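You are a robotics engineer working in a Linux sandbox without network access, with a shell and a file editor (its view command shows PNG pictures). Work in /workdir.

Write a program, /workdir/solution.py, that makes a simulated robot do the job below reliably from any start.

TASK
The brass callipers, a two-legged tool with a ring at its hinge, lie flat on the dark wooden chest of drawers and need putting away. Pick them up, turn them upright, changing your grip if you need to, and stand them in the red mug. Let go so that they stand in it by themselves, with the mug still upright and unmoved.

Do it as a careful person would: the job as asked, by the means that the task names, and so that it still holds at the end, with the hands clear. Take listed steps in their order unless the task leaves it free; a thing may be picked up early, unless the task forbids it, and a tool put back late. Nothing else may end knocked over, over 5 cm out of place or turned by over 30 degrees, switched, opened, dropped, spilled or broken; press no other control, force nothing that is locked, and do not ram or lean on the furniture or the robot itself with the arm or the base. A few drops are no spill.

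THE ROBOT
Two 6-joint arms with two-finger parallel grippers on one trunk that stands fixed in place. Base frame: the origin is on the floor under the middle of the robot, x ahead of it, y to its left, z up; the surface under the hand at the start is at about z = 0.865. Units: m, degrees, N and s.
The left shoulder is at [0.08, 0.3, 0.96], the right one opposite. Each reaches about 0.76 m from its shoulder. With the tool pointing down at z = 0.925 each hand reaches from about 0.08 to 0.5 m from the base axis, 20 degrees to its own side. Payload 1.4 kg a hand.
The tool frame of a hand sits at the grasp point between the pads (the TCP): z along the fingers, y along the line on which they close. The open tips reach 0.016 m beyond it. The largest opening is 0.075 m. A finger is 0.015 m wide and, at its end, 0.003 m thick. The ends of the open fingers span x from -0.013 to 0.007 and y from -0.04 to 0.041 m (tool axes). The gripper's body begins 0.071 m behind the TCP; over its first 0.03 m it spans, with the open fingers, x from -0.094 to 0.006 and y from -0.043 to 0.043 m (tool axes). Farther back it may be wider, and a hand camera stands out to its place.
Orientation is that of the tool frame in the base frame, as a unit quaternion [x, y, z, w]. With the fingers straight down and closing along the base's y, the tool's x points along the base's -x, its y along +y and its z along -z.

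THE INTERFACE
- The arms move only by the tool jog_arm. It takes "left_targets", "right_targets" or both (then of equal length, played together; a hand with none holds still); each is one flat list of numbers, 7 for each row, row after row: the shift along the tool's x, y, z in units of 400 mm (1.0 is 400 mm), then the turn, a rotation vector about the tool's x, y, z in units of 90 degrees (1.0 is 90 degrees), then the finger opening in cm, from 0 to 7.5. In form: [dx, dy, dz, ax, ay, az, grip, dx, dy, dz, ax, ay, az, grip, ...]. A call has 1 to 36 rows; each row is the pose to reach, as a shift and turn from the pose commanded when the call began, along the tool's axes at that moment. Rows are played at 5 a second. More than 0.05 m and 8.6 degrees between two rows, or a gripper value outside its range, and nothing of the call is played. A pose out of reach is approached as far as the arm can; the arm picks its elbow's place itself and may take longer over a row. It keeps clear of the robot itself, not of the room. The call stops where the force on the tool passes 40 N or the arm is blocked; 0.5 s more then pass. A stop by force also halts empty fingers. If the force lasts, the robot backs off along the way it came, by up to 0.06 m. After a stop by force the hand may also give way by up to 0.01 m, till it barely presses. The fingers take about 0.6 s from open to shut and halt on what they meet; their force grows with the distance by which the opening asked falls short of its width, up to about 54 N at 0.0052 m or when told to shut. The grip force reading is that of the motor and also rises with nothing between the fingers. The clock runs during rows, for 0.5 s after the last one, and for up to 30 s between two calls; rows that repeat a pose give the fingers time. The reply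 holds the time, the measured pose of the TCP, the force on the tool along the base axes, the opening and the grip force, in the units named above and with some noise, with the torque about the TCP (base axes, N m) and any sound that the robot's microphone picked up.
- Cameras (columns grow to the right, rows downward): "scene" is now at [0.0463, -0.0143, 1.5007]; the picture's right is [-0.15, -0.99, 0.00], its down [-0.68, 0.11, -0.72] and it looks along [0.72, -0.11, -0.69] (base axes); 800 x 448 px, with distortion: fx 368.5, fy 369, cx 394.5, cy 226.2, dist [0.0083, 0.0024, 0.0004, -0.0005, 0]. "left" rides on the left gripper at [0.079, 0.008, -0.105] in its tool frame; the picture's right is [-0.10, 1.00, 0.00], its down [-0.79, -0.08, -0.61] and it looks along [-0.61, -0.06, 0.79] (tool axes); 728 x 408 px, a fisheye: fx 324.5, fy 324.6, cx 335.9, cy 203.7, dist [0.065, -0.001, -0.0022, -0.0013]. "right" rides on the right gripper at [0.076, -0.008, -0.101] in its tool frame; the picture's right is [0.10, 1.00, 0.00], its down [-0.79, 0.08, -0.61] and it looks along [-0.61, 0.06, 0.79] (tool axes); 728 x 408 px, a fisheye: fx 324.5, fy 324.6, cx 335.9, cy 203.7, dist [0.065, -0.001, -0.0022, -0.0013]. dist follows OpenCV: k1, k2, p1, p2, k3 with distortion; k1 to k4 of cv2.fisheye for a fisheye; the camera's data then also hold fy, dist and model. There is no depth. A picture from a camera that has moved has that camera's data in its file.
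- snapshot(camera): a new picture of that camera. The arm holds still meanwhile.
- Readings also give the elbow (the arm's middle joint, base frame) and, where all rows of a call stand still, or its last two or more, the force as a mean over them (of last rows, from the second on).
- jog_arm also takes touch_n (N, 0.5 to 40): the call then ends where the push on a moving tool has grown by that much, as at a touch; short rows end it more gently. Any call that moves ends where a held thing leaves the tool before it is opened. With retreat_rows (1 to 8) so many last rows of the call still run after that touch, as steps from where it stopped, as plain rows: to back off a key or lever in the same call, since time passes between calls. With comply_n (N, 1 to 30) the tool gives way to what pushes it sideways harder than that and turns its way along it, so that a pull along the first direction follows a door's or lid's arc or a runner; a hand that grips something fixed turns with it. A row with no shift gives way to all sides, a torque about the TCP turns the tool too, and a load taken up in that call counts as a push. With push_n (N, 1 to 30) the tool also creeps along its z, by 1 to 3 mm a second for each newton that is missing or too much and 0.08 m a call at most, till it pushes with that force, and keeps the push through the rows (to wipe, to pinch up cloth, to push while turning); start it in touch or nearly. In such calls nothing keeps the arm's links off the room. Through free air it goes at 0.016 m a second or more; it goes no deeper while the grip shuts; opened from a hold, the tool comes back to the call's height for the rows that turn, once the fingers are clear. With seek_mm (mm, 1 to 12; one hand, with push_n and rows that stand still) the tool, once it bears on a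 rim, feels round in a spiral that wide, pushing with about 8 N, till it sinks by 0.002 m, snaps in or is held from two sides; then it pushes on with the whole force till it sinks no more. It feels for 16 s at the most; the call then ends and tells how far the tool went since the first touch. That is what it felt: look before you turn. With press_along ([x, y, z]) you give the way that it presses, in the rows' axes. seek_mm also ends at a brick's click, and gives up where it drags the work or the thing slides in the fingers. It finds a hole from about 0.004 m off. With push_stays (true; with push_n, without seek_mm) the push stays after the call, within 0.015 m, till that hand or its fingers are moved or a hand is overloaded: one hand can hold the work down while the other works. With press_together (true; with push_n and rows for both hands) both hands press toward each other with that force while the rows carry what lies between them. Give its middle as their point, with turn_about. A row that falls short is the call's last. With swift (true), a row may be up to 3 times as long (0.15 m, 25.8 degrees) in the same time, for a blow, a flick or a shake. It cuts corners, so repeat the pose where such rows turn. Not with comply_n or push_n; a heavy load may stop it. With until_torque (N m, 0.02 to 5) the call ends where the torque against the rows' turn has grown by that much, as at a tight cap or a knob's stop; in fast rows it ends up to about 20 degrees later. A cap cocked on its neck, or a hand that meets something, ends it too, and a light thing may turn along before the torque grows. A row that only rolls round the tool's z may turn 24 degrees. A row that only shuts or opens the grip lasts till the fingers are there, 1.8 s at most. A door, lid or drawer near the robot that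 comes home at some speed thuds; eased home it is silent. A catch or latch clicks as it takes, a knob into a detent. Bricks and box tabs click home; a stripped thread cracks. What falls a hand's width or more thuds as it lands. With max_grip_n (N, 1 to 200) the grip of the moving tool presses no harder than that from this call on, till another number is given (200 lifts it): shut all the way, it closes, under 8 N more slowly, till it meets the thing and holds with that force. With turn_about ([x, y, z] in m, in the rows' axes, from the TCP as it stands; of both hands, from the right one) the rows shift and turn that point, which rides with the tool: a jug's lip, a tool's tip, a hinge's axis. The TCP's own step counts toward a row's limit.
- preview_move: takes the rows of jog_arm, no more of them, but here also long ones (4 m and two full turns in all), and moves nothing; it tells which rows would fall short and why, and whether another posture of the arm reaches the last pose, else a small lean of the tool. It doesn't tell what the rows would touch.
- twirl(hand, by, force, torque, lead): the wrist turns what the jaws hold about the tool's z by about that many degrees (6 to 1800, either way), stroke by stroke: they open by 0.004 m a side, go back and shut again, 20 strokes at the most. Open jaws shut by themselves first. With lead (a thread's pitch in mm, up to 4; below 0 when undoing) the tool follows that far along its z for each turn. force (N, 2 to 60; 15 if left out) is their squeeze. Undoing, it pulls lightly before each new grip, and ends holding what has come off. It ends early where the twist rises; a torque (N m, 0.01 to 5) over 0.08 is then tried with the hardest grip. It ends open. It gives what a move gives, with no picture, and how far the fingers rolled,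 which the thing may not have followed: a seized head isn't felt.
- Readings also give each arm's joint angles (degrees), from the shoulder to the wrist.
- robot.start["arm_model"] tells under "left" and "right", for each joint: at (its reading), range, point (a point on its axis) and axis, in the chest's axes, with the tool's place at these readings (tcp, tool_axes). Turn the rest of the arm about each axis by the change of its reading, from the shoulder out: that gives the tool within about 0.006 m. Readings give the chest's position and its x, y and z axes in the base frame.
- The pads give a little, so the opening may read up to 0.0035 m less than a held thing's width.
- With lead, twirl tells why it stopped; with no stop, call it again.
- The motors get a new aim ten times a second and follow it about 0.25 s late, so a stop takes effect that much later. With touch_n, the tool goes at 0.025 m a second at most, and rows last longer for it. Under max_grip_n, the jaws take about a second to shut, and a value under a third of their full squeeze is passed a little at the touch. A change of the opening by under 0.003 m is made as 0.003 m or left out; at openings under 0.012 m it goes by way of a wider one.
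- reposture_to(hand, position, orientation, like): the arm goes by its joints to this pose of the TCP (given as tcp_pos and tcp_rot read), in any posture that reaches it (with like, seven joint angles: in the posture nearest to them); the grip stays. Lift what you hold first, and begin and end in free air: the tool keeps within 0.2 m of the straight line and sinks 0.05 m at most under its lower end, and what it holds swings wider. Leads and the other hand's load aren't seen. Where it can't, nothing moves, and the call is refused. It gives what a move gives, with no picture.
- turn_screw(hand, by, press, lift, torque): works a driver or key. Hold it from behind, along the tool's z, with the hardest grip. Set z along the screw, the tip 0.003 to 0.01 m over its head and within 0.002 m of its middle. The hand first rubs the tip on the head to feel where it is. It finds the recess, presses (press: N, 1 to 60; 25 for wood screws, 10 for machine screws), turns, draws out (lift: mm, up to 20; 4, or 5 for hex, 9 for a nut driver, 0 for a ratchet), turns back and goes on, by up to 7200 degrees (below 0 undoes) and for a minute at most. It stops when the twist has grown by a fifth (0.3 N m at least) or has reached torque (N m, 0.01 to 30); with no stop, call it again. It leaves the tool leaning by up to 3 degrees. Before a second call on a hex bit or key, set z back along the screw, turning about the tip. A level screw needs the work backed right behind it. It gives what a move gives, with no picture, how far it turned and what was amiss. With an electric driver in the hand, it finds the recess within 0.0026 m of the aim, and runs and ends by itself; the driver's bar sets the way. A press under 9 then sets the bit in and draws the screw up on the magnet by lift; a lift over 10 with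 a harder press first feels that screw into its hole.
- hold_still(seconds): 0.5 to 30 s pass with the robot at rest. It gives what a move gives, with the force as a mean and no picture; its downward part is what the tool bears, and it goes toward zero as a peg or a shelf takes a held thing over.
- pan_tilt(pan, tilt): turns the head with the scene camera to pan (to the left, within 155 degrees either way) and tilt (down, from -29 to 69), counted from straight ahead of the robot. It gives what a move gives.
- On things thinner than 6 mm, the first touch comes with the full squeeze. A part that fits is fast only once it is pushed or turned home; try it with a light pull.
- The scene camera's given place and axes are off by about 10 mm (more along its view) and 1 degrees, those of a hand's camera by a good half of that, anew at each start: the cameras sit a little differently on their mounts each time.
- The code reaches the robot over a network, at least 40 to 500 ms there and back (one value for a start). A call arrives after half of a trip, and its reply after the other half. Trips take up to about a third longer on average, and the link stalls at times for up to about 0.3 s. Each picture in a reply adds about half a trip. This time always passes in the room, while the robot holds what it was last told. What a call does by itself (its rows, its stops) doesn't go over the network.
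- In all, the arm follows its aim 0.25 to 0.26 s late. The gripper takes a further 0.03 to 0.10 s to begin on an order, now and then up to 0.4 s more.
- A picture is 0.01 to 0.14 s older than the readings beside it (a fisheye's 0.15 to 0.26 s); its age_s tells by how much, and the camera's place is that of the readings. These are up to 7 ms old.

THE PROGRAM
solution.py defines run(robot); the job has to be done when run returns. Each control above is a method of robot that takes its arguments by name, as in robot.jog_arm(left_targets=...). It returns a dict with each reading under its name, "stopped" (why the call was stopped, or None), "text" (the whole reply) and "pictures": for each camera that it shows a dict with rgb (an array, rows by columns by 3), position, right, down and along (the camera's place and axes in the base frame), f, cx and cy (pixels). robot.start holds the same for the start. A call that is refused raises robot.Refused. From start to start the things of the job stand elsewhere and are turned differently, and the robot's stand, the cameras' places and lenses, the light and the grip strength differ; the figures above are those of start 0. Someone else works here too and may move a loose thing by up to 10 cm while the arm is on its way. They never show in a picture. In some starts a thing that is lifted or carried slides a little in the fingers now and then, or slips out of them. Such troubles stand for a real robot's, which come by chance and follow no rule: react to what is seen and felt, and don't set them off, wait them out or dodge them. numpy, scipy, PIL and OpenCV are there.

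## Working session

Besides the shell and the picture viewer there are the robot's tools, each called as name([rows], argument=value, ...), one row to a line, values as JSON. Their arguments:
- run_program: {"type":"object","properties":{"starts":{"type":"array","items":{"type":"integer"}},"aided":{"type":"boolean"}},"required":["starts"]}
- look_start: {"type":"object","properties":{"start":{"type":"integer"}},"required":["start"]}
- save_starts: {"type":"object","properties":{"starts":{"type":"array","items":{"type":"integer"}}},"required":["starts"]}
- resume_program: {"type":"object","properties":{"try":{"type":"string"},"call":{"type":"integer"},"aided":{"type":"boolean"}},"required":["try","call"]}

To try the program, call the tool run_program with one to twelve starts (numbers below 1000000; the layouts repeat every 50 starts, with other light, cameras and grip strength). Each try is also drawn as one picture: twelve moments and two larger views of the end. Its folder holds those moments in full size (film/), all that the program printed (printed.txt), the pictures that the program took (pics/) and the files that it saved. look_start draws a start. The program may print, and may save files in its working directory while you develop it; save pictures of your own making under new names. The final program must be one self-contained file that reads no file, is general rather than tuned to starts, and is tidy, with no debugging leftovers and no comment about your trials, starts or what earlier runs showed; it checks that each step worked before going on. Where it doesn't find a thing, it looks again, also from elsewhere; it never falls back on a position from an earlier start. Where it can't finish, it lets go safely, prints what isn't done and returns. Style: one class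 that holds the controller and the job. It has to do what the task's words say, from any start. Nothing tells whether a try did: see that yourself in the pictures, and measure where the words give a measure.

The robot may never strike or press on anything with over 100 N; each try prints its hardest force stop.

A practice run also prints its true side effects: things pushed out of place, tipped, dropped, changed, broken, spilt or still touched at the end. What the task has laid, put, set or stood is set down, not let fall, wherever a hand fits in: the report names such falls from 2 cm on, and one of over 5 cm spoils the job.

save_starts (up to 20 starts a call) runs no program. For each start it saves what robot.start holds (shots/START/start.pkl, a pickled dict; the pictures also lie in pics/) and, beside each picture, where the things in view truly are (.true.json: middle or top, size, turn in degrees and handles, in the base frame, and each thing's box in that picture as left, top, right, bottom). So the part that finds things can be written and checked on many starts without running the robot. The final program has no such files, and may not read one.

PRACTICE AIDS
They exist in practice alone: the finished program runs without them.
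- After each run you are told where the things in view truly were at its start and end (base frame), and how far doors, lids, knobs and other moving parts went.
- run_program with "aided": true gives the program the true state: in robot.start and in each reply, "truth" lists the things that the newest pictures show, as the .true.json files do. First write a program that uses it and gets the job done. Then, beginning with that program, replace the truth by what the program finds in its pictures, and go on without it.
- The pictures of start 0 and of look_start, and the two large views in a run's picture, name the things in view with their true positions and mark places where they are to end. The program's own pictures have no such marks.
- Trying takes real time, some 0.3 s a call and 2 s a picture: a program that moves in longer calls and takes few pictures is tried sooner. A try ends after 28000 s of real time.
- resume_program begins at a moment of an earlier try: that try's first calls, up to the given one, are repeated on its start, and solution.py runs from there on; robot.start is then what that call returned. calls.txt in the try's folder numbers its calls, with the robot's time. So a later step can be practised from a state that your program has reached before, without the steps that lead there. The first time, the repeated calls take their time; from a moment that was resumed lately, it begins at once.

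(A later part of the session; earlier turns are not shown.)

```bash
cd /workdir; sed -n 421,900p dev/src/b_job.py; cat dev/src/c_dev.py; cat dev/build.sh
```

```text
            near = reach < 0.55
            tilts = np.full((2, len(goals)), np.inf)
            tilts[:, near] = [self.hinge_tilt(hand, goals[near] + slack * unit(out[near]), yaws[near], most)
                              for slack in (0, 0.018)]
            taking = np.minimum(taking, np.maximum(0, tilts.max(0) - 10) / 5 + (askew / 70) ** 2)
            nearing = np.minimum(nearing, np.maximum(0, reach - 0.46) / 0.02 + askew / 15)
        for total in (costs + taking, costs + nearing):
            order = np.argsort(total)[:min(500, np.isfinite(total).sum())]
            yield goals[order], yaws[order], total[order]

    def plan_slide(self, carriers, hinge, yaw, like=None):
        """A grip and a way over the top toward where a carrier can take the hinge."""
        grips = [grip for grip in self.sliding_grips(hinge, yaw)
                 if like is None or (grip.hand, grip.facing) == (like.hand, like.facing)]
        for goals, yaws, costs in self.slide_goals(carriers, hinge, yaw):
            plans = []
            for grip, pull in product(grips, (0.0, 0.03, 0.06)) if len(goals) else []:
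                hinges, headings = self.slide_ways(hinge, yaw, goals, yaws, grip, pull)
                total = costs + self.slide_costs(hinges, headings, grip) + self.misgivings(grip)
                best = total.argmin()
                plans.append((total[best], grip, hinges[best], headings[best]))
            plan = min(plans, key=lambda plan: plan[0], default=(np.inf,))
            if np.isfinite(plan[0]):
                self.log('plan', plan[0], (plan[1].hand, plan[1].spot.place, plan[1].facing, plan[1].tilt), plan[2][[0, 3, -1], :2], plan[3][[0, -1]], 'edge', self.edge)  # DEV
                return plan[1:]
        raise Setback('no way to bring the callipers within reach')

    def sliding_grips(self, hinge, yaw):
        """The grips with which the callipers can be slid from where they lie."""
        for hand in SIDE:
            for facing in (0, 180):
                for spot in (*LEG_SPOTS, HINGE):
                    grips = [Grip(hand, spot, facing, tilt) for tilt in range(6, spot.steepest + 1, 4)]
                    yield from [grip for grip in grips if self.grip_fits(hinge, yaw, grip, 0.006)][:3:2]

    def misgivings(self, grip):
        """A cost for each time that a grip like this one has failed."""
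        return sum(0.7 + 0.7 * (grip.spot is other.spot) for other in self.failed_grips
                   if (other.hand, other.facing) == (grip.hand, grip.facing))

    @staticmethod
    def slide_ways(hinge, yaw, goals, yaws, grip, pull):
        """Poses of the callipers on ways that begin with a straight pull toward the hand."""
        back = -pull * turn('z', yaw + grip.facing)[:, 0]
        part = np.r_[np.zeros(3), np.linspace(0, 1, 13)]
        pulled = np.r_[0, 1 / 3, 2 / 3, np.ones(13)][:, None]
        hinges = hinge + pulled * back + part[:, None] * (goals - hinge - back)[:, None]
        return hinges, yaw + part * (yaws - yaw)[:, None]

    def slide_costs(self, hinges, yaws, grip):
        """What speaks against each way of sliding; infinite for one that cannot be gone."""
        pos, rot = grip_pose(hinges, yaws, grip)
        balls = hand_balls(grip.spot.opening)
        axes = turn('z', yaws)
        fingertips = carry(balls[:2, :3], pos, rot)
        points = np.concatenate([carry(CALLIPERS_BALLS[:, :3], hinges, axes), fingertips], -2)
        free = self.on_map(self.clutter, points) - np.r_[CALLIPERS_BALLS[:, 3], balls[:2, 3]]
        room = np.minimum(self.room(pos, rot, balls), self.room(hinges, axes, CALLIPERS_BALLS))
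        crowding = np.maximum(0, np.minimum(free[:, :1], 0.016) - free).max((1, 2))
        nearness = np.maximum(0, np.minimum(room[:, :1], 0.03) - room).max(1)
        overhang = np.maximum(0, self.edge + 0.015 - fingertips[..., 0]).max((1, 2))
        balance = (hinges + axes @ BALANCE)[..., 0] - self.edge
        margin = joint_margin(grip.hand, pos, rot).min(1)
        possible = ((margin > 3) & (room.min(1) > 0.005)
                    & (crowding < 0.018) & (overhang < 0.03)
                    & (balance.min(1) >= np.minimum(balance[:, 0], 0.04)))
        cost = (crowding / 0.008 + nearness / 0.012 + overhang / 0.015 + grip.tilt / 30
                + np.maximum(0, 0.025 - room[:, 0]) / 0.01 + 0.3 * (grip.hand == 'left')
                + np.maximum(0, 7 - margin) / 5 + self.on_map(self.pale, points).mean((1, 2)))
        return np.where(possible, cost, np.inf)

    # --------------------------------------------------------------------------------- handling

    def station(self, grip, middle, way):
        """A pose from which the hand's camera shows what lies at a place, best facing this way."""
        outward = heading(middle - SHOULDER[grip.hand])
        balls = hand_balls(grip.spot.opening)
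        stations = []
        for part, up, back, more in product((0, 0.3, 0.6, 1), (0, 0.03, 0.06), (0.06, 0.08, 0.04),
                                            (0, 6, 12, -8)):
            facing = way + part * wrap(outward - way)
            rot = orient(facing, grip.tilt + more)
            pos = middle - back * turn('z', facing)[:, 0] + (LOOK_HEIGHT + up) * UP - rot @ PINCH
            if joint_margin(grip.hand, pos, rot) > 4:
                stations.append((min(0.03, self.room(pos, rot, balls)) - 0.01 * part, (pos, rot)))
        if not stations:
            raise Setback('no place from which the hand can look at the callipers')
        return max(stations, key=lambda station: station[0])[1]

    def approach(self, grip, hinge, yaw):
        """Bring the open hand to where its camera shows all of the callipers, and look.

        Gives their place and axes, and how far that is from where the head saw them.
        """
        hand, middle = grip.hand, hinge + turn('z', yaw) @ BALANCE
        self.opening[hand] = grip.spot.opening
        station = self.station(grip, middle, yaw + grip.facing)
        expected = hinge
        for _ in range(2):
            self.travel(hand, station)
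            self.settle(hand, 0.006, 1)
            if self.mug_has_moved(*self.look('scene')):
                raise Setback('the mug has been moved')
            place, axes = self.inspect(hand, hinge, yaw, 0.06)
            offset = (place + axes @ BALANCE - middle) * [1, 1, 0]
            self.log('agree', offset, wrap(heading(axes[:, 0]) - yaw))  # DEV
            if abs(wrap(heading(axes[:, 0]) - yaw)) > 10:
                break
            if np.linalg.norm((place - expected)[:2]) < 0.016:
                self.shift_scene(offset)
                return place, axes, offset
            self.park(hand)
            again = self.find_lying(*self.look('scene'))
            if again is None or np.linalg.norm(again[0] - hinge) > 0.005:
                break
            expected = place
        raise Setback('the callipers have been moved')

    def touch_down(self, hand):
        """Lower the fingertips from a little above the top till they rest on it."""
        self.shift(hand, -0.022 * UP, step=0.008)
        for _ in range(4):
            height = self.pose(hand)[0][2]
            self.shift(hand, -0.005 * UP, rest=1)
            if height - self.pose(hand)[0][2] < 0.0015:
                self.shift(hand, min(0, self.aim[hand][0][2] - height + 0.005) * -UP)
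                return
        raise Setback('the fingertips did not meet the top')

    def come_down(self, grip, place, axes):
        """Set the open fingers on the top astride the spot; gives the callipers' pose there."""
        hand, shown = grip.hand, 0.05 if grip.spot is HINGE else LEG_LENGTH
        local_pos, local_rot = grip_pose(np.zeros(3), 0, grip, 0.017)
        for _ in range(3):
            level = turn('z', heading(axes[:, 0]))
            askew = rotation(np.clip(rotation_vector(axes @ level.T), -3, 3)) @ level
            if joint_margin(hand, place + askew @ local_pos, askew @ local_rot) > 2:
                level = askew
            above = place + axes @ grip.spot.place + level @ (local_pos - grip.spot.place)
            self.travel(hand, (above, level @ local_rot))
            self.settle(hand)
            place, axes = self.follow(hand, place, axes, shown)
            above = place + axes @ grip.spot.place + level @ (local_pos - grip.spot.place)
            self.shift(hand, (above - self.pose(hand)[0]) * [1, 1, 0])
            self.touch_down(hand)
            if grip.spot is not HINGE:
                return place, axes
            pos, rot = self.pose(hand)
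            place[2] = (pos + rot @ PINCH)[2] + 0.005
            place, axes = self.follow(hand, place, axes, shown)
            miss = (place - 0.005 * axes[:, 2] - pos) @ rot - PINCH
            self.log('miss', miss)  # DEV
            if abs(miss[0]) < 0.004 and abs(miss[1]) < 0.006:
                return place, axes
            self.rise(hand, 0.02)
        raise Setback('the fingers did not come to the hinge')

    def close_on(self, grip, force):
        self.set_opening(grip.hand, 0, max_grip_n=force)
        if not grip.spot.widths[0] < self.gap(grip.hand) < grip.spot.widths[1]:
            raise Setback('the fingers did not close on the callipers')

    def let_go(self, hand, opening):
        """Open on the top without pressing on it, and rise clear of the callipers."""
        self.shift(hand, 0.7 * (self.pose(hand)[0] - self.aim[hand][0]))
        self.set_opening(hand, opening)
        self.rise(hand, 0.03)

    def slide(self, carriers, hinge, yaw):
        """Draw the callipers over the top to where their hinge can be taken from above."""
        grip, hinges, yaws = self.plan_slide(carriers, hinge, yaw)
        self.failed_grips.append(grip)
        place, axes, offset = self.approach(grip, hinge, yaw)
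        hinges = hinges + offset
        if np.linalg.norm(offset) > 0.007:
            grip, hinges, yaws = self.plan_slide(carriers, hinge + offset, yaw, grip)
            self.opening[grip.hand] = grip.spot.opening
        self.come_down(grip, place, axes)
        try:
            self.close_on(grip, 30)
            pos, rot = grip_pose(hinges, yaws, grip)
            start, tool = self.aim[grip.hand]
            fade = np.linspace(1, 0, len(pos))[:, None]
            pos += (start - pos[0]) * np.c_[fade, fade, np.ones_like(fade)]
            self.move(grip.hand, list(zip(pos, rot @ rot[0].T @ tool))[1:], step=0.015, swing=5)
            self.steer(grip.hand, np.r_[pos[-1, :2], self.pose(grip.hand)[0][2]])
            self.check_hold(grip.hand)
        finally:
            self.let_go(grip.hand, grip.spot.opening - 0.006)
        self.failed_grips.clear()

    def carry_over(self, hand, hinge, yaw, tilt):
        """Take the callipers by the hinge and stand them in the mug, or else lay them back."""
        grip = Grip(hand, HINGE, 0, tilt)
        place, axes, _ = self.approach(grip, hinge, yaw)
        tilt = self.hinge_tilt(hand, place, heading(axes[:, 0]), self.carriers().get(hand, 0), 0.005)
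        if not np.isfinite(tilt):
            raise Setback('the hinge is out of reach')
        place, axes = self.come_down(grip._replace(tilt=tilt), place, axes)
        taken = pos, rot = self.pose(hand)
        load = (place - pos) @ rot * [1, 0, 1], rot.T @ axes
        try:
            self.close_on(grip, 200)
            self.rise(hand, 0.05)
            self.stand(hand, load)
        except Setback as setback:
            self.log('TROUBLE', setback)  # DEV
            self.lay_back(hand, taken, load)
            raise

    def lay_back(self, hand, taken, load):
        """End a carry that went wrong: what is still held goes back to where it was taken."""
        if self.opening[hand] > 0:
            return
        if self.gap(hand) > EMPTY and self.pose(hand)[0][2] > taken[0][2] + 0.01:
            pos, rot = self.pose(hand)
            tips = pos + rot @ (load[0] + load[1] @ TIPS) - self.mug - MUG_HEIGHT * UP
            if np.linalg.norm(tips[:2]) < 0.06 and tips[2] < 0.03:
                self.move(hand, [(pos + (0.04 - tips[2]) * UP, rot)], step=0.01, exact=False)
            self.travel(hand, (taken[0] + 0.025 * UP, taken[1]), load, exact=False)
            self.touch_down(hand)
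        self.let_go(hand, HINGE.opening)

    def check_hold(self, hand):
        if self.gap(hand) < EMPTY:
            raise Setback('the callipers slipped out of the fingers')

    def watch_mug(self, hand):
        """Point the free hand's camera at the mug's mouth from aside; tells whether it could."""
        rim = self.mug + MUG_HEIGHT * UP
        self.opening[hand] = 0.075
        balls = hand_balls(0.075)
        other = self.aim[OTHER[hand]]
        others = carry(balls[:, :3], *other)
        for aside, distance in product((65, 55, 75, 85, 45, 95), (0.32, 0.36, 0.28)):
            way = heading(other[1][:, 2]) - SIDE[hand] * aside
            rot = orient(way, 38)
            pos = rim - distance * orient(way, 60)[:, 2] - rot @ HAND_EYE
            centres = carry(balls[:, :3], pos, rot)
            apart = np.linalg.norm(centres[:, None] - others, axis=-1) - balls[:, 3] - balls[:, 3:]
            off_sight = np.linalg.norm(np.cross(centres - rim, unit(HEAD_EYE - rim)), axis=-1)
            if (joint_margin(hand, pos, rot) > 8 and self.room(pos, rot, balls) > 0.04
                    and apart.min() > 0.05 and (off_sight - balls[:, 3]).min() > 0.035):
                self.travel(hand, (pos, rot))
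                return True
        return False

    def feel_load(self, hand, load):
        """The callipers' pose in the fingers now, from the hand's own camera."""
        self.check_hold(hand)
        view, maps = self.look(hand)
        pos, rot = self.pose(hand)
        found = find_gripped(view, maps['brass'], pos + rot @ load[0], rot @ load[1])
        self.log('gripped', found and ((found[0] - pos) @ rot - load[0], rotation_vector(rot.T @ found[1] @ load[1].T), found[2]))  # DEV
        self.keep('fit', (hand, view['pos'], view['rot'], *(found or (pos, rot))[:2], None))  # DEV
        return load if found is None else ((found[0] - pos) @ rot, rot.T @ found[1])

    def sight_load(self, hand, load, cameras):
        """The held callipers' pose in the tool as the cameras show it against the mug, or None."""
        tool_pos, tool_rot = self.pose(hand)
        axes = tool_rot @ load[1]
        guess = tool_pos + tool_rot @ load[0] + axes @ TIPS
        tips, spine = [(guess, np.eye(3) / 0.015)], [(axes[:, 0], np.eye(3) / 0.08)]
        for camera in cameras:
            view, maps = self.look(camera)
            if camera == 'scene':
                if not self.note_mug(view, maps):
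                    continue
            else:
                mug = self.find_mug(view, maps, self.mug)
                if mug is None:
                    continue
                view['pos'] = self.mug + MUG_HEIGHT * UP + (view['pos'] - mug[0]) @ mug[1]
                view['rot'] = mug[1].T @ view['rot']
            found = find_held(view, maps['brass'], guess, axes)
            self.log('held', camera, found and (found[0] - guess, rotation_vector(found[1] @ axes.T), found[2]))  # DEV
            if found is not None:
                self.keep('fit', (camera, view['pos'], view['rot'], found[0] - found[1] @ TIPS, found[1], self.mug))  # DEV
                ray = found[0] - view['pos']
                across = unit(np.cross(ray, found[1][:, 0]))
                pixel = np.linalg.norm(ray) / view['focal'][0]
                tips.append((found[0], np.array([across / 0.6, np.cross(unit(ray), across) / 2.5]) / pixel))
                spine.append((found[1][:, 0], across[None] / 0.02))
        if len(tips) == 1:
            return None
        axes = rotation(np.degrees(np.cross(axes[:, 0], unit(blend(spine))))) @ axes
        hinge = blend(tips) - axes @ TIPS
        self.log('tips', hinge + axes @ TIPS - self.mug - MUG_HEIGHT * UP, 'axis', axes[:, 0], 'hinge in tool', (hinge - tool_pos) @ tool_rot)  # DEV
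        return (hinge - tool_pos) @ tool_rot, tool_rot.T @ axes

    def hover(self, hand, load):
        """Turn the callipers upright over the mug; gives the cameras that can see them there."""
        pose = self.standing_pose(hand, load)
        if pose is None:
            raise Setback('the mug is out of reach')
        self.park(OTHER[hand])
        self.travel(hand, (pose[0] + HOVER * UP, pose[1]), load)
        self.check_hold(hand)
        return ['scene'] + [OTHER[hand]] * self.watch_mug(OTHER[hand])

    def line_up(self, hand, load):
        """Bring the tips close over the mug's mouth; gives the tool's place with them in it."""
        load = self.feel_load(hand, load)
        cameras, mug = self.hover(hand, load), self.mug
        for _ in range(8):
            load = self.feel_load(hand, load)
            sighted = self.sight_load(hand, load, cameras)
            if np.linalg.norm(self.mug - mug) > 0.015:
                cameras, mug = self.hover(hand, load), self.mug
                continue
            if sighted is None:
                raise Setback('the callipers are not to be seen over the mug')
            pos, rot = self.pose(hand)
            axes = rot @ sighted[1]
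            if abs(axes[2, 1]) > 0.14 or not 0.03 < axes[2, 2] < 0.4:
                load = sighted
                cameras = self.hover(hand, load)
                continue
            miss = pos + rot @ sighted[0] + axes @ TIPS - self.entry(axes)
            self.log('aim', miss @ turn('z', heading(axes[:, 1]) - 90))  # DEV
            if np.linalg.norm(miss[:2]) < 0.005 and abs(miss @ axes[:, 1] - miss[2] * axes[2, 1]) < 0.002 and miss[2] < 0.03:
                return pos - miss
            self.steer(hand, pos - miss + np.clip(miss[2] - 0.002, 0.014, 0.024) * UP, 0.0012)
            self.check_hold(hand)
        raise Setback('the tips could not be brought over the mug')

    def stand(self, hand, load):
        """Turn the callipers upright, lower them to the mug's floor and leave them there."""
        mouth = self.line_up(hand, load)
        for down in (-0.008, 0.012, 0.04, MUG_DEPTH - 0.014):
            self.steer(hand, mouth - down * UP)
            self.check_hold(hand)
            if self.pose(hand)[0][2] > mouth[2] - down + 0.012:
                raise Setback('the callipers did not go into the mug')
        for _ in range(8):
            height = self.pose(hand)[0][2]
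            self.shift(hand, -0.004 * UP, rest=1)
            if height - self.pose(hand)[0][2] < 0.0012:
                break
        else:
            raise Setback('the tips did not meet the floor of the mug')
        self.log('floor', height - mouth[2] + MUG_DEPTH)  # DEV
        self.check_hold(hand)
        self.look('scene'); self.look(OTHER[hand])  # DEV
        self.shift(hand, 0.004 * UP)
        self.set_opening(hand, 0.05, max_grip_n=200)
        self.look(OTHER[hand])  # DEV
        self.shift(hand, 0.015 * UP - 0.08 * unit(self.aim[hand][1][:, 2] * [1, 1, 0]), step=0.015)

    def attempt(self):
        """Look, then do the next thing that is needed; tells whether the job is done."""
        lying = self.survey()
        if lying is None:
            return True
        hinge, yaw = lying
        carriers = self.carriers()
        if not carriers:
            raise Setback('the mug is out of reach')
        tilt, hand = min((float(self.hinge_tilt(hand, hinge, yaw, most)), hand)
                         for hand, most in carriers.items())
        if np.isfinite(tilt):
            self.carry_over(hand, hinge, yaw, tilt)
        else:
            self.slide(carriers, hinge, yaw)
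        return False

    def run(self):
        for _ in range(5):
            try:
                if self.attempt():
                    print('The callipers stand in the mug.')
                    return
            except Setback as setback:
                print('Setback:', setback)
                self.log('SETBACK', setback)  # DEV
        print('Not done: the callipers do not stand in the mug.')


def run(robot):
    CallipersJob(robot).run()


# ======== development harness
import pickle, traceback, time
_LOG = open('log.txt', 'w'); _KEEP = []
def _fmt(x):
    if isinstance(x, np.ndarray):
        return str(np.round(x * 1000, 1).tolist()) + 'mm' if abs(x).max() < 0.1 else str(np.round(x, 4 if abs(x).max() < 1.6 else 1).tolist())
    if isinstance(x, (float, np.floating)): return '%.3f' % x
    if isinstance(x, (list, tuple)): return '(' + ', '.join(_fmt(y) for y in x) + ')'
    return str(x)
def _log(*a): _LOG.write(' '.join(_fmt(x) for x in a) + '\n'); _LOG.flush()
CallipersJob.log = staticmethod(_log)
CallipersJob.keep = staticmethod(lambda tag, data: _KEEP.append((tag, data)))
class _Proxy:
    def __init__(s, robot): s.r = robot; s.start = robot.start; s.n = 0; s.last = robot.start; s.Refused = robot.Refused; s.job = None
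    def __getattr__(s, name):
        def call(**kw):
            r = getattr(s.r, name)(**kw); s.n += 1
            if name == 'snapshot':
                _KEEP.append(('snap', dict(n=s.n, camera=kw['camera'], picture=r['pictures'][kw['camera']], truth=r.get('truth'), state={k: v for k, v in s.last.items() if k not in ('pictures', 'text', 'truth')})))
                t = {x['name']: x for x in r.get('truth') or []}; c = t.get('brass map callipers'); m = t.get('red mug')
                _log('#%d snap' % s.n, kw['camera'], c and (c['centre'], c['yaw'], c['tilt']), m and m['top'])
            else:
                s.last = r
                if name != 'jog_arm': _log('#%d' % s.n, name, kw)
            return r
        return call
_move = CallipersJob.move
def _logged_move(self, hand, path, *a, **kw):
    try: _move(self, hand, path, *a, **kw)
    finally:
        r = self.readings; p, R = self.pose(hand); g, G = path[-1]
        extra = [l for l in r['text'].split('\n') if not l.startswith(('time', 'left_', 'right_', 'chest', 'head', 'truth')) and 'joints allow' not in l]
        _log('#%d' % self.robot.n, 't%.0f' % r['time'], hand[0], np.round(g, 3).tolist(), 'err', np.round((p - g) * 1000, 1).tolist(), np.round(rotation_vector(R @ G.T), 1).tolist(), 'F', r[hand + '_wrist_force'], 'gap %.1f' % (1000 * self.gap(hand)), str(extra)[:200] if extra else '')
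CallipersJob.move = _logged_move
def run(robot):
    t0 = time.process_time()
    try: CallipersJob(_Proxy(robot)).run()
    except Exception: _log(traceback.format_exc()); print(traceback.format_exc()[-600:])
    finally:
        _log('cpu', time.process_time() - t0); pickle.dump(_KEEP, open('keep.pkl', 'wb'))
#!/bin/bash
cd /workdir
if [ "$1" = final ]; then cat dev/src/a_head.py dev/src/b_job.py | grep -v '# DEV$' > solution.py
else cat dev/src/a_head.py dev/src/b_job.py dev/src/c_dev.py > solution.py; fi
python3 -m py_compile solution.py && wc -l solution.py
```

```bash
cd /workdir; cat dev/fits.py dev/ed.py dev/show.sh dev/v9.py dev/mont.py dev/sim2.sh; dev/build.sh
```

```text
import sys,glob,pickle; sys.path.insert(0,'/workdir/dev')
from v2 import *
d=sorted(glob.glob(f'/workdir/runs/{sys.argv[1]}*'))[-1]; K=pickle.load(open(d+'/keep.pkl','rb')); ims=[]
for tag,x in K:
    if tag=='snap': last=x
    if tag=='fit':
        cam,vp,vr,P,R,mug=x; v=view_of(last['picture']); v['pos']=vp; v['rot']=vr
        ext=np.linalg.norm(project(v,P+0.05*R[:,0])-project(v,mug))
        im=draw(v,[CALLIPERS],P,R,P-0.08*R[:,0],ext*0.55,400); cv2.putText(im,str(last['n']),(4,20),0,0.6,(0,255,0),2); ims.append(im)
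ims=eval('ims['+(sys.argv[2] if len(sys.argv)>2 else ':12')+']')
while len(ims)%4: ims.append(ims[0]*0)
cv2.imwrite('/workdir/dev/z.png',np.vstack([np.hstack(ims[i:i+4]) for i in range(0,len(ims),4)])[...,::-1])
class Ed:
    def __init__(s,f): s.f='/workdir/dev/src/'+f; s.s=open(s.f).read()
    def sub(s,a,b):
        assert s.s.count(a)==1,(s.s.count(a),a); s.s=s.s.replace(a,b)
    def block(s,start,end,new):
        i=s.s.index(start); j=s.s.index(end,i) if end else len(s.s); s.s=s.s[:i]+new+s.s[j:]
    def save(s): open(s.f,'w').write(s.s)
#!/bin/bash
# usage: show.sh NNN  [grep pattern]
for d in /workdir/runs/$1*; do echo "== $d"; grep -E "${2:-SETBACK|^plan|^agree|^miss|^tips|^aim|^floor|^standing|^lying|^edge|^cpu|Error}" $d/log.txt | cut -c1-${3:-170}; done
import sys,glob,pickle; sys.path.insert(0,'/workdir/dev')
from v2 import *
def snaps(run): return [x for t,x in pickle.load(open(sorted(glob.glob(f'/workdir/runs/{run}*'))[-1]+'/keep.pkl','rb')) if t=='snap']
if __name__=='__main__':
    a=snaps('011_start8')[0]; S=[s for s in snaps('011_start4') if s['camera']=='right']
    ims=[cv2.resize(a['picture']['rgb'],(728,408))]
    v=view_of(a['picture']); ims.append(cv2.resize((np.dstack([colour_maps(v)['white']]*3)*255).astype(np.uint8),(728,408)))
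    v=view_of(S[0]['picture']); m=colour_maps(v); ims+= [S[0]['picture']['rgb'],(np.dstack([m['finger']]*3)*255).astype(np.uint8)]
    cv2.imwrite('/workdir/dev/z.png',np.vstack([np.hstack(ims[:2]),np.hstack(ims[2:])])[...,::-1])
    import a_head
    fo=a_head.fit_outline
    def spy(*a):
        r=fo(*a); print('share',r[2]); return r
    a_head.fit_outline=spy
    for s in S[:2]:
        v=view_of(s['picture']); m=colour_maps(v); st=s['state']
        print(a_head.finger_offset(v,m['finger'],np.array(st['right_tcp_pos']),Rotation.from_quat(st['right_tcp_rot']).as_matrix(),st['right_finger_gap']),wood_colour(v))
import sys,glob
from PIL import Image,ImageDraw
d=sorted(glob.glob(f'/workdir/runs/{sys.argv[1]}*'))[-1]
fs=[f for f in sorted(glob.glob(d+'/pics/*.png')) if '000_' not in f]
if len(sys.argv)>2: fs=eval('fs['+sys.argv[2]+']')
w,h=533,299
W=Image.new('RGB',(w*3,h*((len(fs)+2)//3)))
for i,f in enumerate(fs):
    im=Image.open(f).resize((w,h),Image.LANCZOS); ImageDraw.Draw(im).text((3,3),f.split('/')[-1],fill=(0,255,255)); W.paste(im,(i%3*w,i//3*h))
W.save('/workdir/dev/z.png'); print(d,len(fs))
#!/bin/bash
cd /workdir; python3 dev/sim.py $1 "range($2,$3,2)" > /tmp/a.txt 2>&1 & python3 dev/sim.py $1 "range($2+1,$3,2)" > /tmp/b.txt 2>&1; wait; cat /tmp/a.txt /tmp/b.txt > /tmp/sim_$1.txt
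1250 solution.py
```

run_program(starts=[4,28,3], aided=true)

```text
start 4: the program ran to its end; ended at 177 s after 143 calls; force stops 0; side effects: none; picture: runs/013_start4/film.png
truly, at the start (base frame, m): brass map callipers middle [0.623, -0.02, 0.872], turned -90.0 degrees; red mug top [0.487, 0.204, 0.872], turned -129.0 degrees; magnifying glass middle [0.54, -0.22, 0.874], turned -90.0 degrees; wax tin middle [0.53, -0.42, 0.876], turned -90.0 degrees; mug middle [0.476, 0.19, 0.912], turned -129.0 degrees; plan chest paper drawer middle [0.578, -0.19, 0.754], slid to 0.0 (shut 0.0, open 0.344); duster middle [0.53, -0.55, 0.88]; polishing pad middle [0.68, -0.42, 0.88]; plan chest prints drawer middle [0.578, -0.19, 0.632], slid to 0.0 (shut 0.0, open 0.344); book middle [0.652, 0.403, 0.9], turned -90.0 degrees; book middle [0.656, 0.432, 0.901], turned -90.0 degrees; book middle [0.662, 0.493, 0.911], turned -90.0 degrees; book middle [0.68, 0.463, 0.918], turned -90.0 degrees; wax drawer middle [0.776, -0.3, 1.071], slid to -0.0 (shut 0.0, open 0.104); book middle [0.657, 0.547, 0.893], turned -90.0 degrees; plan chest railways drawer middle [0.578, -0.19, 0.51], slid to 0.0 (shut 0.0, open 0.344)
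truly, at the end (base frame, m): brass map callipers middle [0.497, -0.062, 0.87], turned -20.0 degrees; red mug top [0.487, 0.204, 0.872], turned -129.0 degrees; magnifying glass middle [0.54, -0.22, 0.874], turned -90.0 degrees; plan chest paper drawer middle [0.578, -0.19, 0.754], slid to 0.0 (shut 0.0, open 0.344); plan chest prints drawer middle [0.578, -0.19, 0.632], slid to 0.0 (shut 0.0, open 0.344); mug middle [0.476, 0.19, 0.912], turned -129.0 degrees; wax tin middle [0.53, -0.42, 0.876], turned -90.0 degrees; thread drawer middle [0.776, -0.169, 1.071], slid to 0.0 (shut 0.0, open 0.104); pressing felt middle [0.781, 0.098, 0.868], its own corners [[0.678, 0.232, 0.868], [0.674, -0.025, 0.868], [0.876, -0.032, 0.868], [0.881, 0.224, 0.868]], 100% lying open; polishing pad middle [0.68, -0.42, 0.88]; wax drawer middle [0.776, -0.3, 1.071], slid to -0.0 (shut 0.0, open 0.104); corners drawer middle [0.776, -0.169, 1.162], slid to -0.0 (shut 0.0, open 0.104); plan chest railways drawer middle [0.578, -0.19, 0.51], slid to 0.0 (shut 0.0, open 0.344); book middle [0.652, 0.403, 0.9], turned -90.0 degrees; book middle [0.656, 0.432, 0.901], turned -90.0 degrees; screws drawer middle [0.776, -0.3, 1.162], slid to 0.0 (shut 0.0, open 0.104)
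truly, parts that move: plan chest paper drawer slides from 0 (shut) to 344 (open) mm: 0 at the start, 0 to 0 on the way, 0 at the end; plan chest prints drawer slides from 0 (shut) to 344 (open) mm: 0 at the start, 0 to 0 on the way, 0 at the end; wax drawer slides from 0 (shut) to 104 (open) mm: -0 at the start, -0 to -0 on the way, -0 at the end; plan chest railways drawer slides from 0 (shut) to 344 (open) mm: 0 at the start, 0 to 0 on the way, 0 at the end; thread drawer slides from 0 (shut) to 104 (open) mm: 0 at the start, 0 to 0 on the way, 0 at the end; cord drawer slides from 0 (shut) to 104 (open) mm: -0 at the start, -0 to -0 on the way, -0 at the end; screws drawer slides from 0 (shut) to 104 (open) mm: 0 at the start, 0 to 0 on the way, 0 at the end; corners drawer slides from 0 (shut) to 104 (open) mm: -0 at the start, -0 to -0 on the way, -0 at the end
Setback: stopped in row 5 (right hand): the held thing left the tool; the commanded pose is now the measured one
Setback: the right arm fell short
Setback: stopped in row 5 (right hand): the held thing left the tool; the commanded pose is now the measured one
Setback: the callipers are not where they were seen
Not done: the callipers do not stand in the mug.

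start 28: the program ran to its end; ended at 141 s after 103 calls; force stops 0; side effects: none; picture: runs/013_start28/film.png
truly, at the start (base frame, m): brass map callipers middle [0.523, -0.07, 0.872], turned -90.0 degrees; red mug top [0.463, 0.174, 0.872], turned -22.0 degrees; magnifying glass middle [0.44, -0.27, 0.874], turned -90.0 degrees; mug middle [0.48, 0.167, 0.912], turned -22.0 degrees; wax tin middle [0.43, -0.47, 0.876], turned -90.0 degrees; plan chest paper drawer middle [0.478, -0.24, 0.754], slid to 0.0 (shut 0.0, open 0.344); book middle [0.552, 0.353, 0.9], turned -90.0 degrees; book middle [0.556, 0.382, 0.901], turned -90.0 degrees; book middle [0.562, 0.443, 0.911], turned -90.0 degrees; book middle [0.58, 0.413, 0.918], turned -90.0 degrees; plan chest prints drawer middle [0.478, -0.24, 0.632], slid to 0.0 (shut 0.0, open 0.344); book middle [0.557, 0.497, 0.893], turned -90.0 degrees; polishing pad middle [0.58, -0.47, 0.88]; duster middle [0.43, -0.6, 0.88]; book middle [0.585, 0.469, 0.914], turned -90.0 degrees; book middle [0.56, 0.523, 0.891], turned -90.0 degrees
truly, at the end (base frame, m): brass map callipers middle [0.476, 0.197, 0.956], turned -30.0 degrees; red mug top [0.463, 0.174, 0.872], turned -22.0 degrees; magnifying glass middle [0.44, -0.27, 0.874], turned -90.0 degrees; wax tin middle [0.43, -0.47, 0.876], turned -90.0 degrees; mug middle [0.48, 0.167, 0.912], turned -22.0 degrees; book middle [0.552, 0.353, 0.9], turned -90.0 degrees; book middle [0.556, 0.382, 0.901], turned -90.0 degrees; duster middle [0.43, -0.6, 0.88]; book middle [0.562, 0.443, 0.911], turned -90.0 degrees; book middle [0.58, 0.413, 0.918], turned -90.0 degrees; plan chest paper drawer middle [0.478, -0.24, 0.754], slid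 to 0.0 (shut 0.0, open 0.344); book middle [0.557, 0.497, 0.893], turned -90.0 degrees; book middle [0.585, 0.469, 0.914], turned -90.0 degrees; book middle [0.56, 0.523, 0.891], turned -90.0 degrees; polishing pad middle [0.58, -0.47, 0.88]; book middle [0.575, 0.541, 0.911], turned -90.0 degrees
truly, parts that move: plan chest paper drawer slides from 0 (shut) to 344 (open) mm: 0 at the start, 0 to 0 on the way, 0 at the end; plan chest prints drawer slides from 0 (shut) to 344 (open) mm: 0 at the start, 0 to 0 on the way, 0 at the end; thread drawer slides from 0 (shut) to 104 (open) mm: 0 at the start, 0 to 0 on the way, 0 at the end; corners drawer slides from 0 (shut) to 104 (open) mm: -0 at the start, -0 to -0 on the way, -0 at the end; wax drawer slides from 0 (shut) to 104 (open) mm: -0 at the start, -0 to -0 on the way, -0 at the end; chalk drawer slides from 0 (shut) to 104 (open) mm: -0 at the start, -0 to -0 on the way, -0 at the end
Setback: stopped in row 7 (right hand): the held thing left the tool; the commanded pose is now the measured one
The callipers stand in the mug.

start 3: the program ran to its end; ended at 193 s after 160 calls; force stops 0; side effects: none; picture: runs/013_start3/film.png
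truly, at the start (base frame, m): brass map callipers middle [0.623, -0.12, 0.872], turned -90.0 degrees; red mug top [0.564, 0.09, 0.872], turned -103.0 degrees; magnifying glass middle [0.54, -0.32, 0.874], turned -90.0 degrees; plan chest paper drawer middle [0.578, -0.29, 0.754], slid to 0.0 (shut 0.0, open 0.344); book middle [0.652, 0.303, 0.9], turned -90.0 degrees; wax tin middle [0.53, -0.52, 0.876], turned -90.0 degrees; book middle [0.656, 0.332, 0.901], turned -90.0 degrees; mug middle [0.56, 0.073, 0.912], turned -103.0 degrees; book middle [0.662, 0.393, 0.911], turned -90.0 degrees; book middle [0.68, 0.363, 0.918], turned -90.0 degrees; book middle [0.657, 0.447, 0.893], turned -90.0 degrees; book middle [0.685, 0.419, 0.914], turned -90.0 degrees; plan chest prints drawer middle [0.578, -0.29, 0.632], slid to 0.0 (shut 0.0, open 0.344); book middle [0.66, 0.473, 0.891], turned -90.0 degrees; book middle [0.663, 0.507, 0.901], turned -90.0 degrees; book middle [0.675, 0.491, 0.911], turned -90.0 degrees
truly, at the end (base frame, m): brass map callipers middle [0.5, -0.066, 0.87], turned -57.0 degrees; red mug top [0.564, 0.09, 0.872], turned -103.0 degrees; mug middle [0.56, 0.073, 0.912], turned -103.0 degrees; pressing felt middle [0.781, -0.002, 0.868], its own corners [[0.678, 0.132, 0.868], [0.674, -0.125, 0.868], [0.876, -0.132, 0.868], [0.881, 0.124, 0.868]], 100% lying open; magnifying glass middle [0.54, -0.32, 0.874], turned -90.0 degrees; plan chest paper drawer middle [0.578, -0.29, 0.754], slid to 0.0 (shut 0.0, open 0.344); book middle [0.659, 0.305, 1.27], turned -90.0 degrees; book middle [0.652, 0.303, 0.9], turned -90.0 degrees; book middle [0.662, 0.363, 1.258], turned -90.0 degrees; book middle [0.677, 0.331, 1.272], turned -90.0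 degrees; book middle [0.656, 0.332, 0.901], turned -90.0 degrees; book middle [0.658, 0.393, 1.258], turned -90.0 degrees; thread drawer middle [0.776, -0.269, 1.071], slid to 0.0 (shut 0.0, open 0.104); book middle [0.68, 0.363, 0.918], turned -90.0 degrees; book middle [0.662, 0.393, 0.911], turned -90.0 degrees; book middle [0.671, 0.422, 1.264], turned -90.0 degrees
truly, parts that move: plan chest paper drawer slides from 0 (shut) to 344 (open) mm: 0 at the start, 0 to 0 on the way, 0 at the end; plan chest prints drawer slides from 0 (shut) to 344 (open) mm: 0 at the start, 0 to 0 on the way, 0 at the end; plan chest railways drawer slides from 0 (shut) to 344 (open) mm: 0 at the start, 0 to 0 on the way, 0 at the end; thread drawer slides from 0 (shut) to 104 (open) mm: 0 at the start, 0 to 0 on the way, 0 at the end; wax drawer slides from 0 (shut) to 104 (open) mm: -0 at the start, -0 to -0 on the way, -0 at the end; corners drawer slides from 0 (shut) to 104 (open) mm: -0 at the start, -0 to -0 on the way, -0 at the end; chalk drawer slides from 0 (shut) to 104 (open) mm: -0 at the start, -0 to -0 on the way, -0 at the end; screws drawer slides from 0 (shut) to 104 (open) mm: 0 at the start, 0 to 0 on the way, 0 at the end
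Setback: the callipers are not where they were seen
Setback: the callipers did not go into the mug
Setback: stopped in row 4 (right hand): the held thing left the tool; the commanded pose is now the measured one
Setback: the callipers did not go into the mug
Not done: the callipers do not stand in the mug.
```

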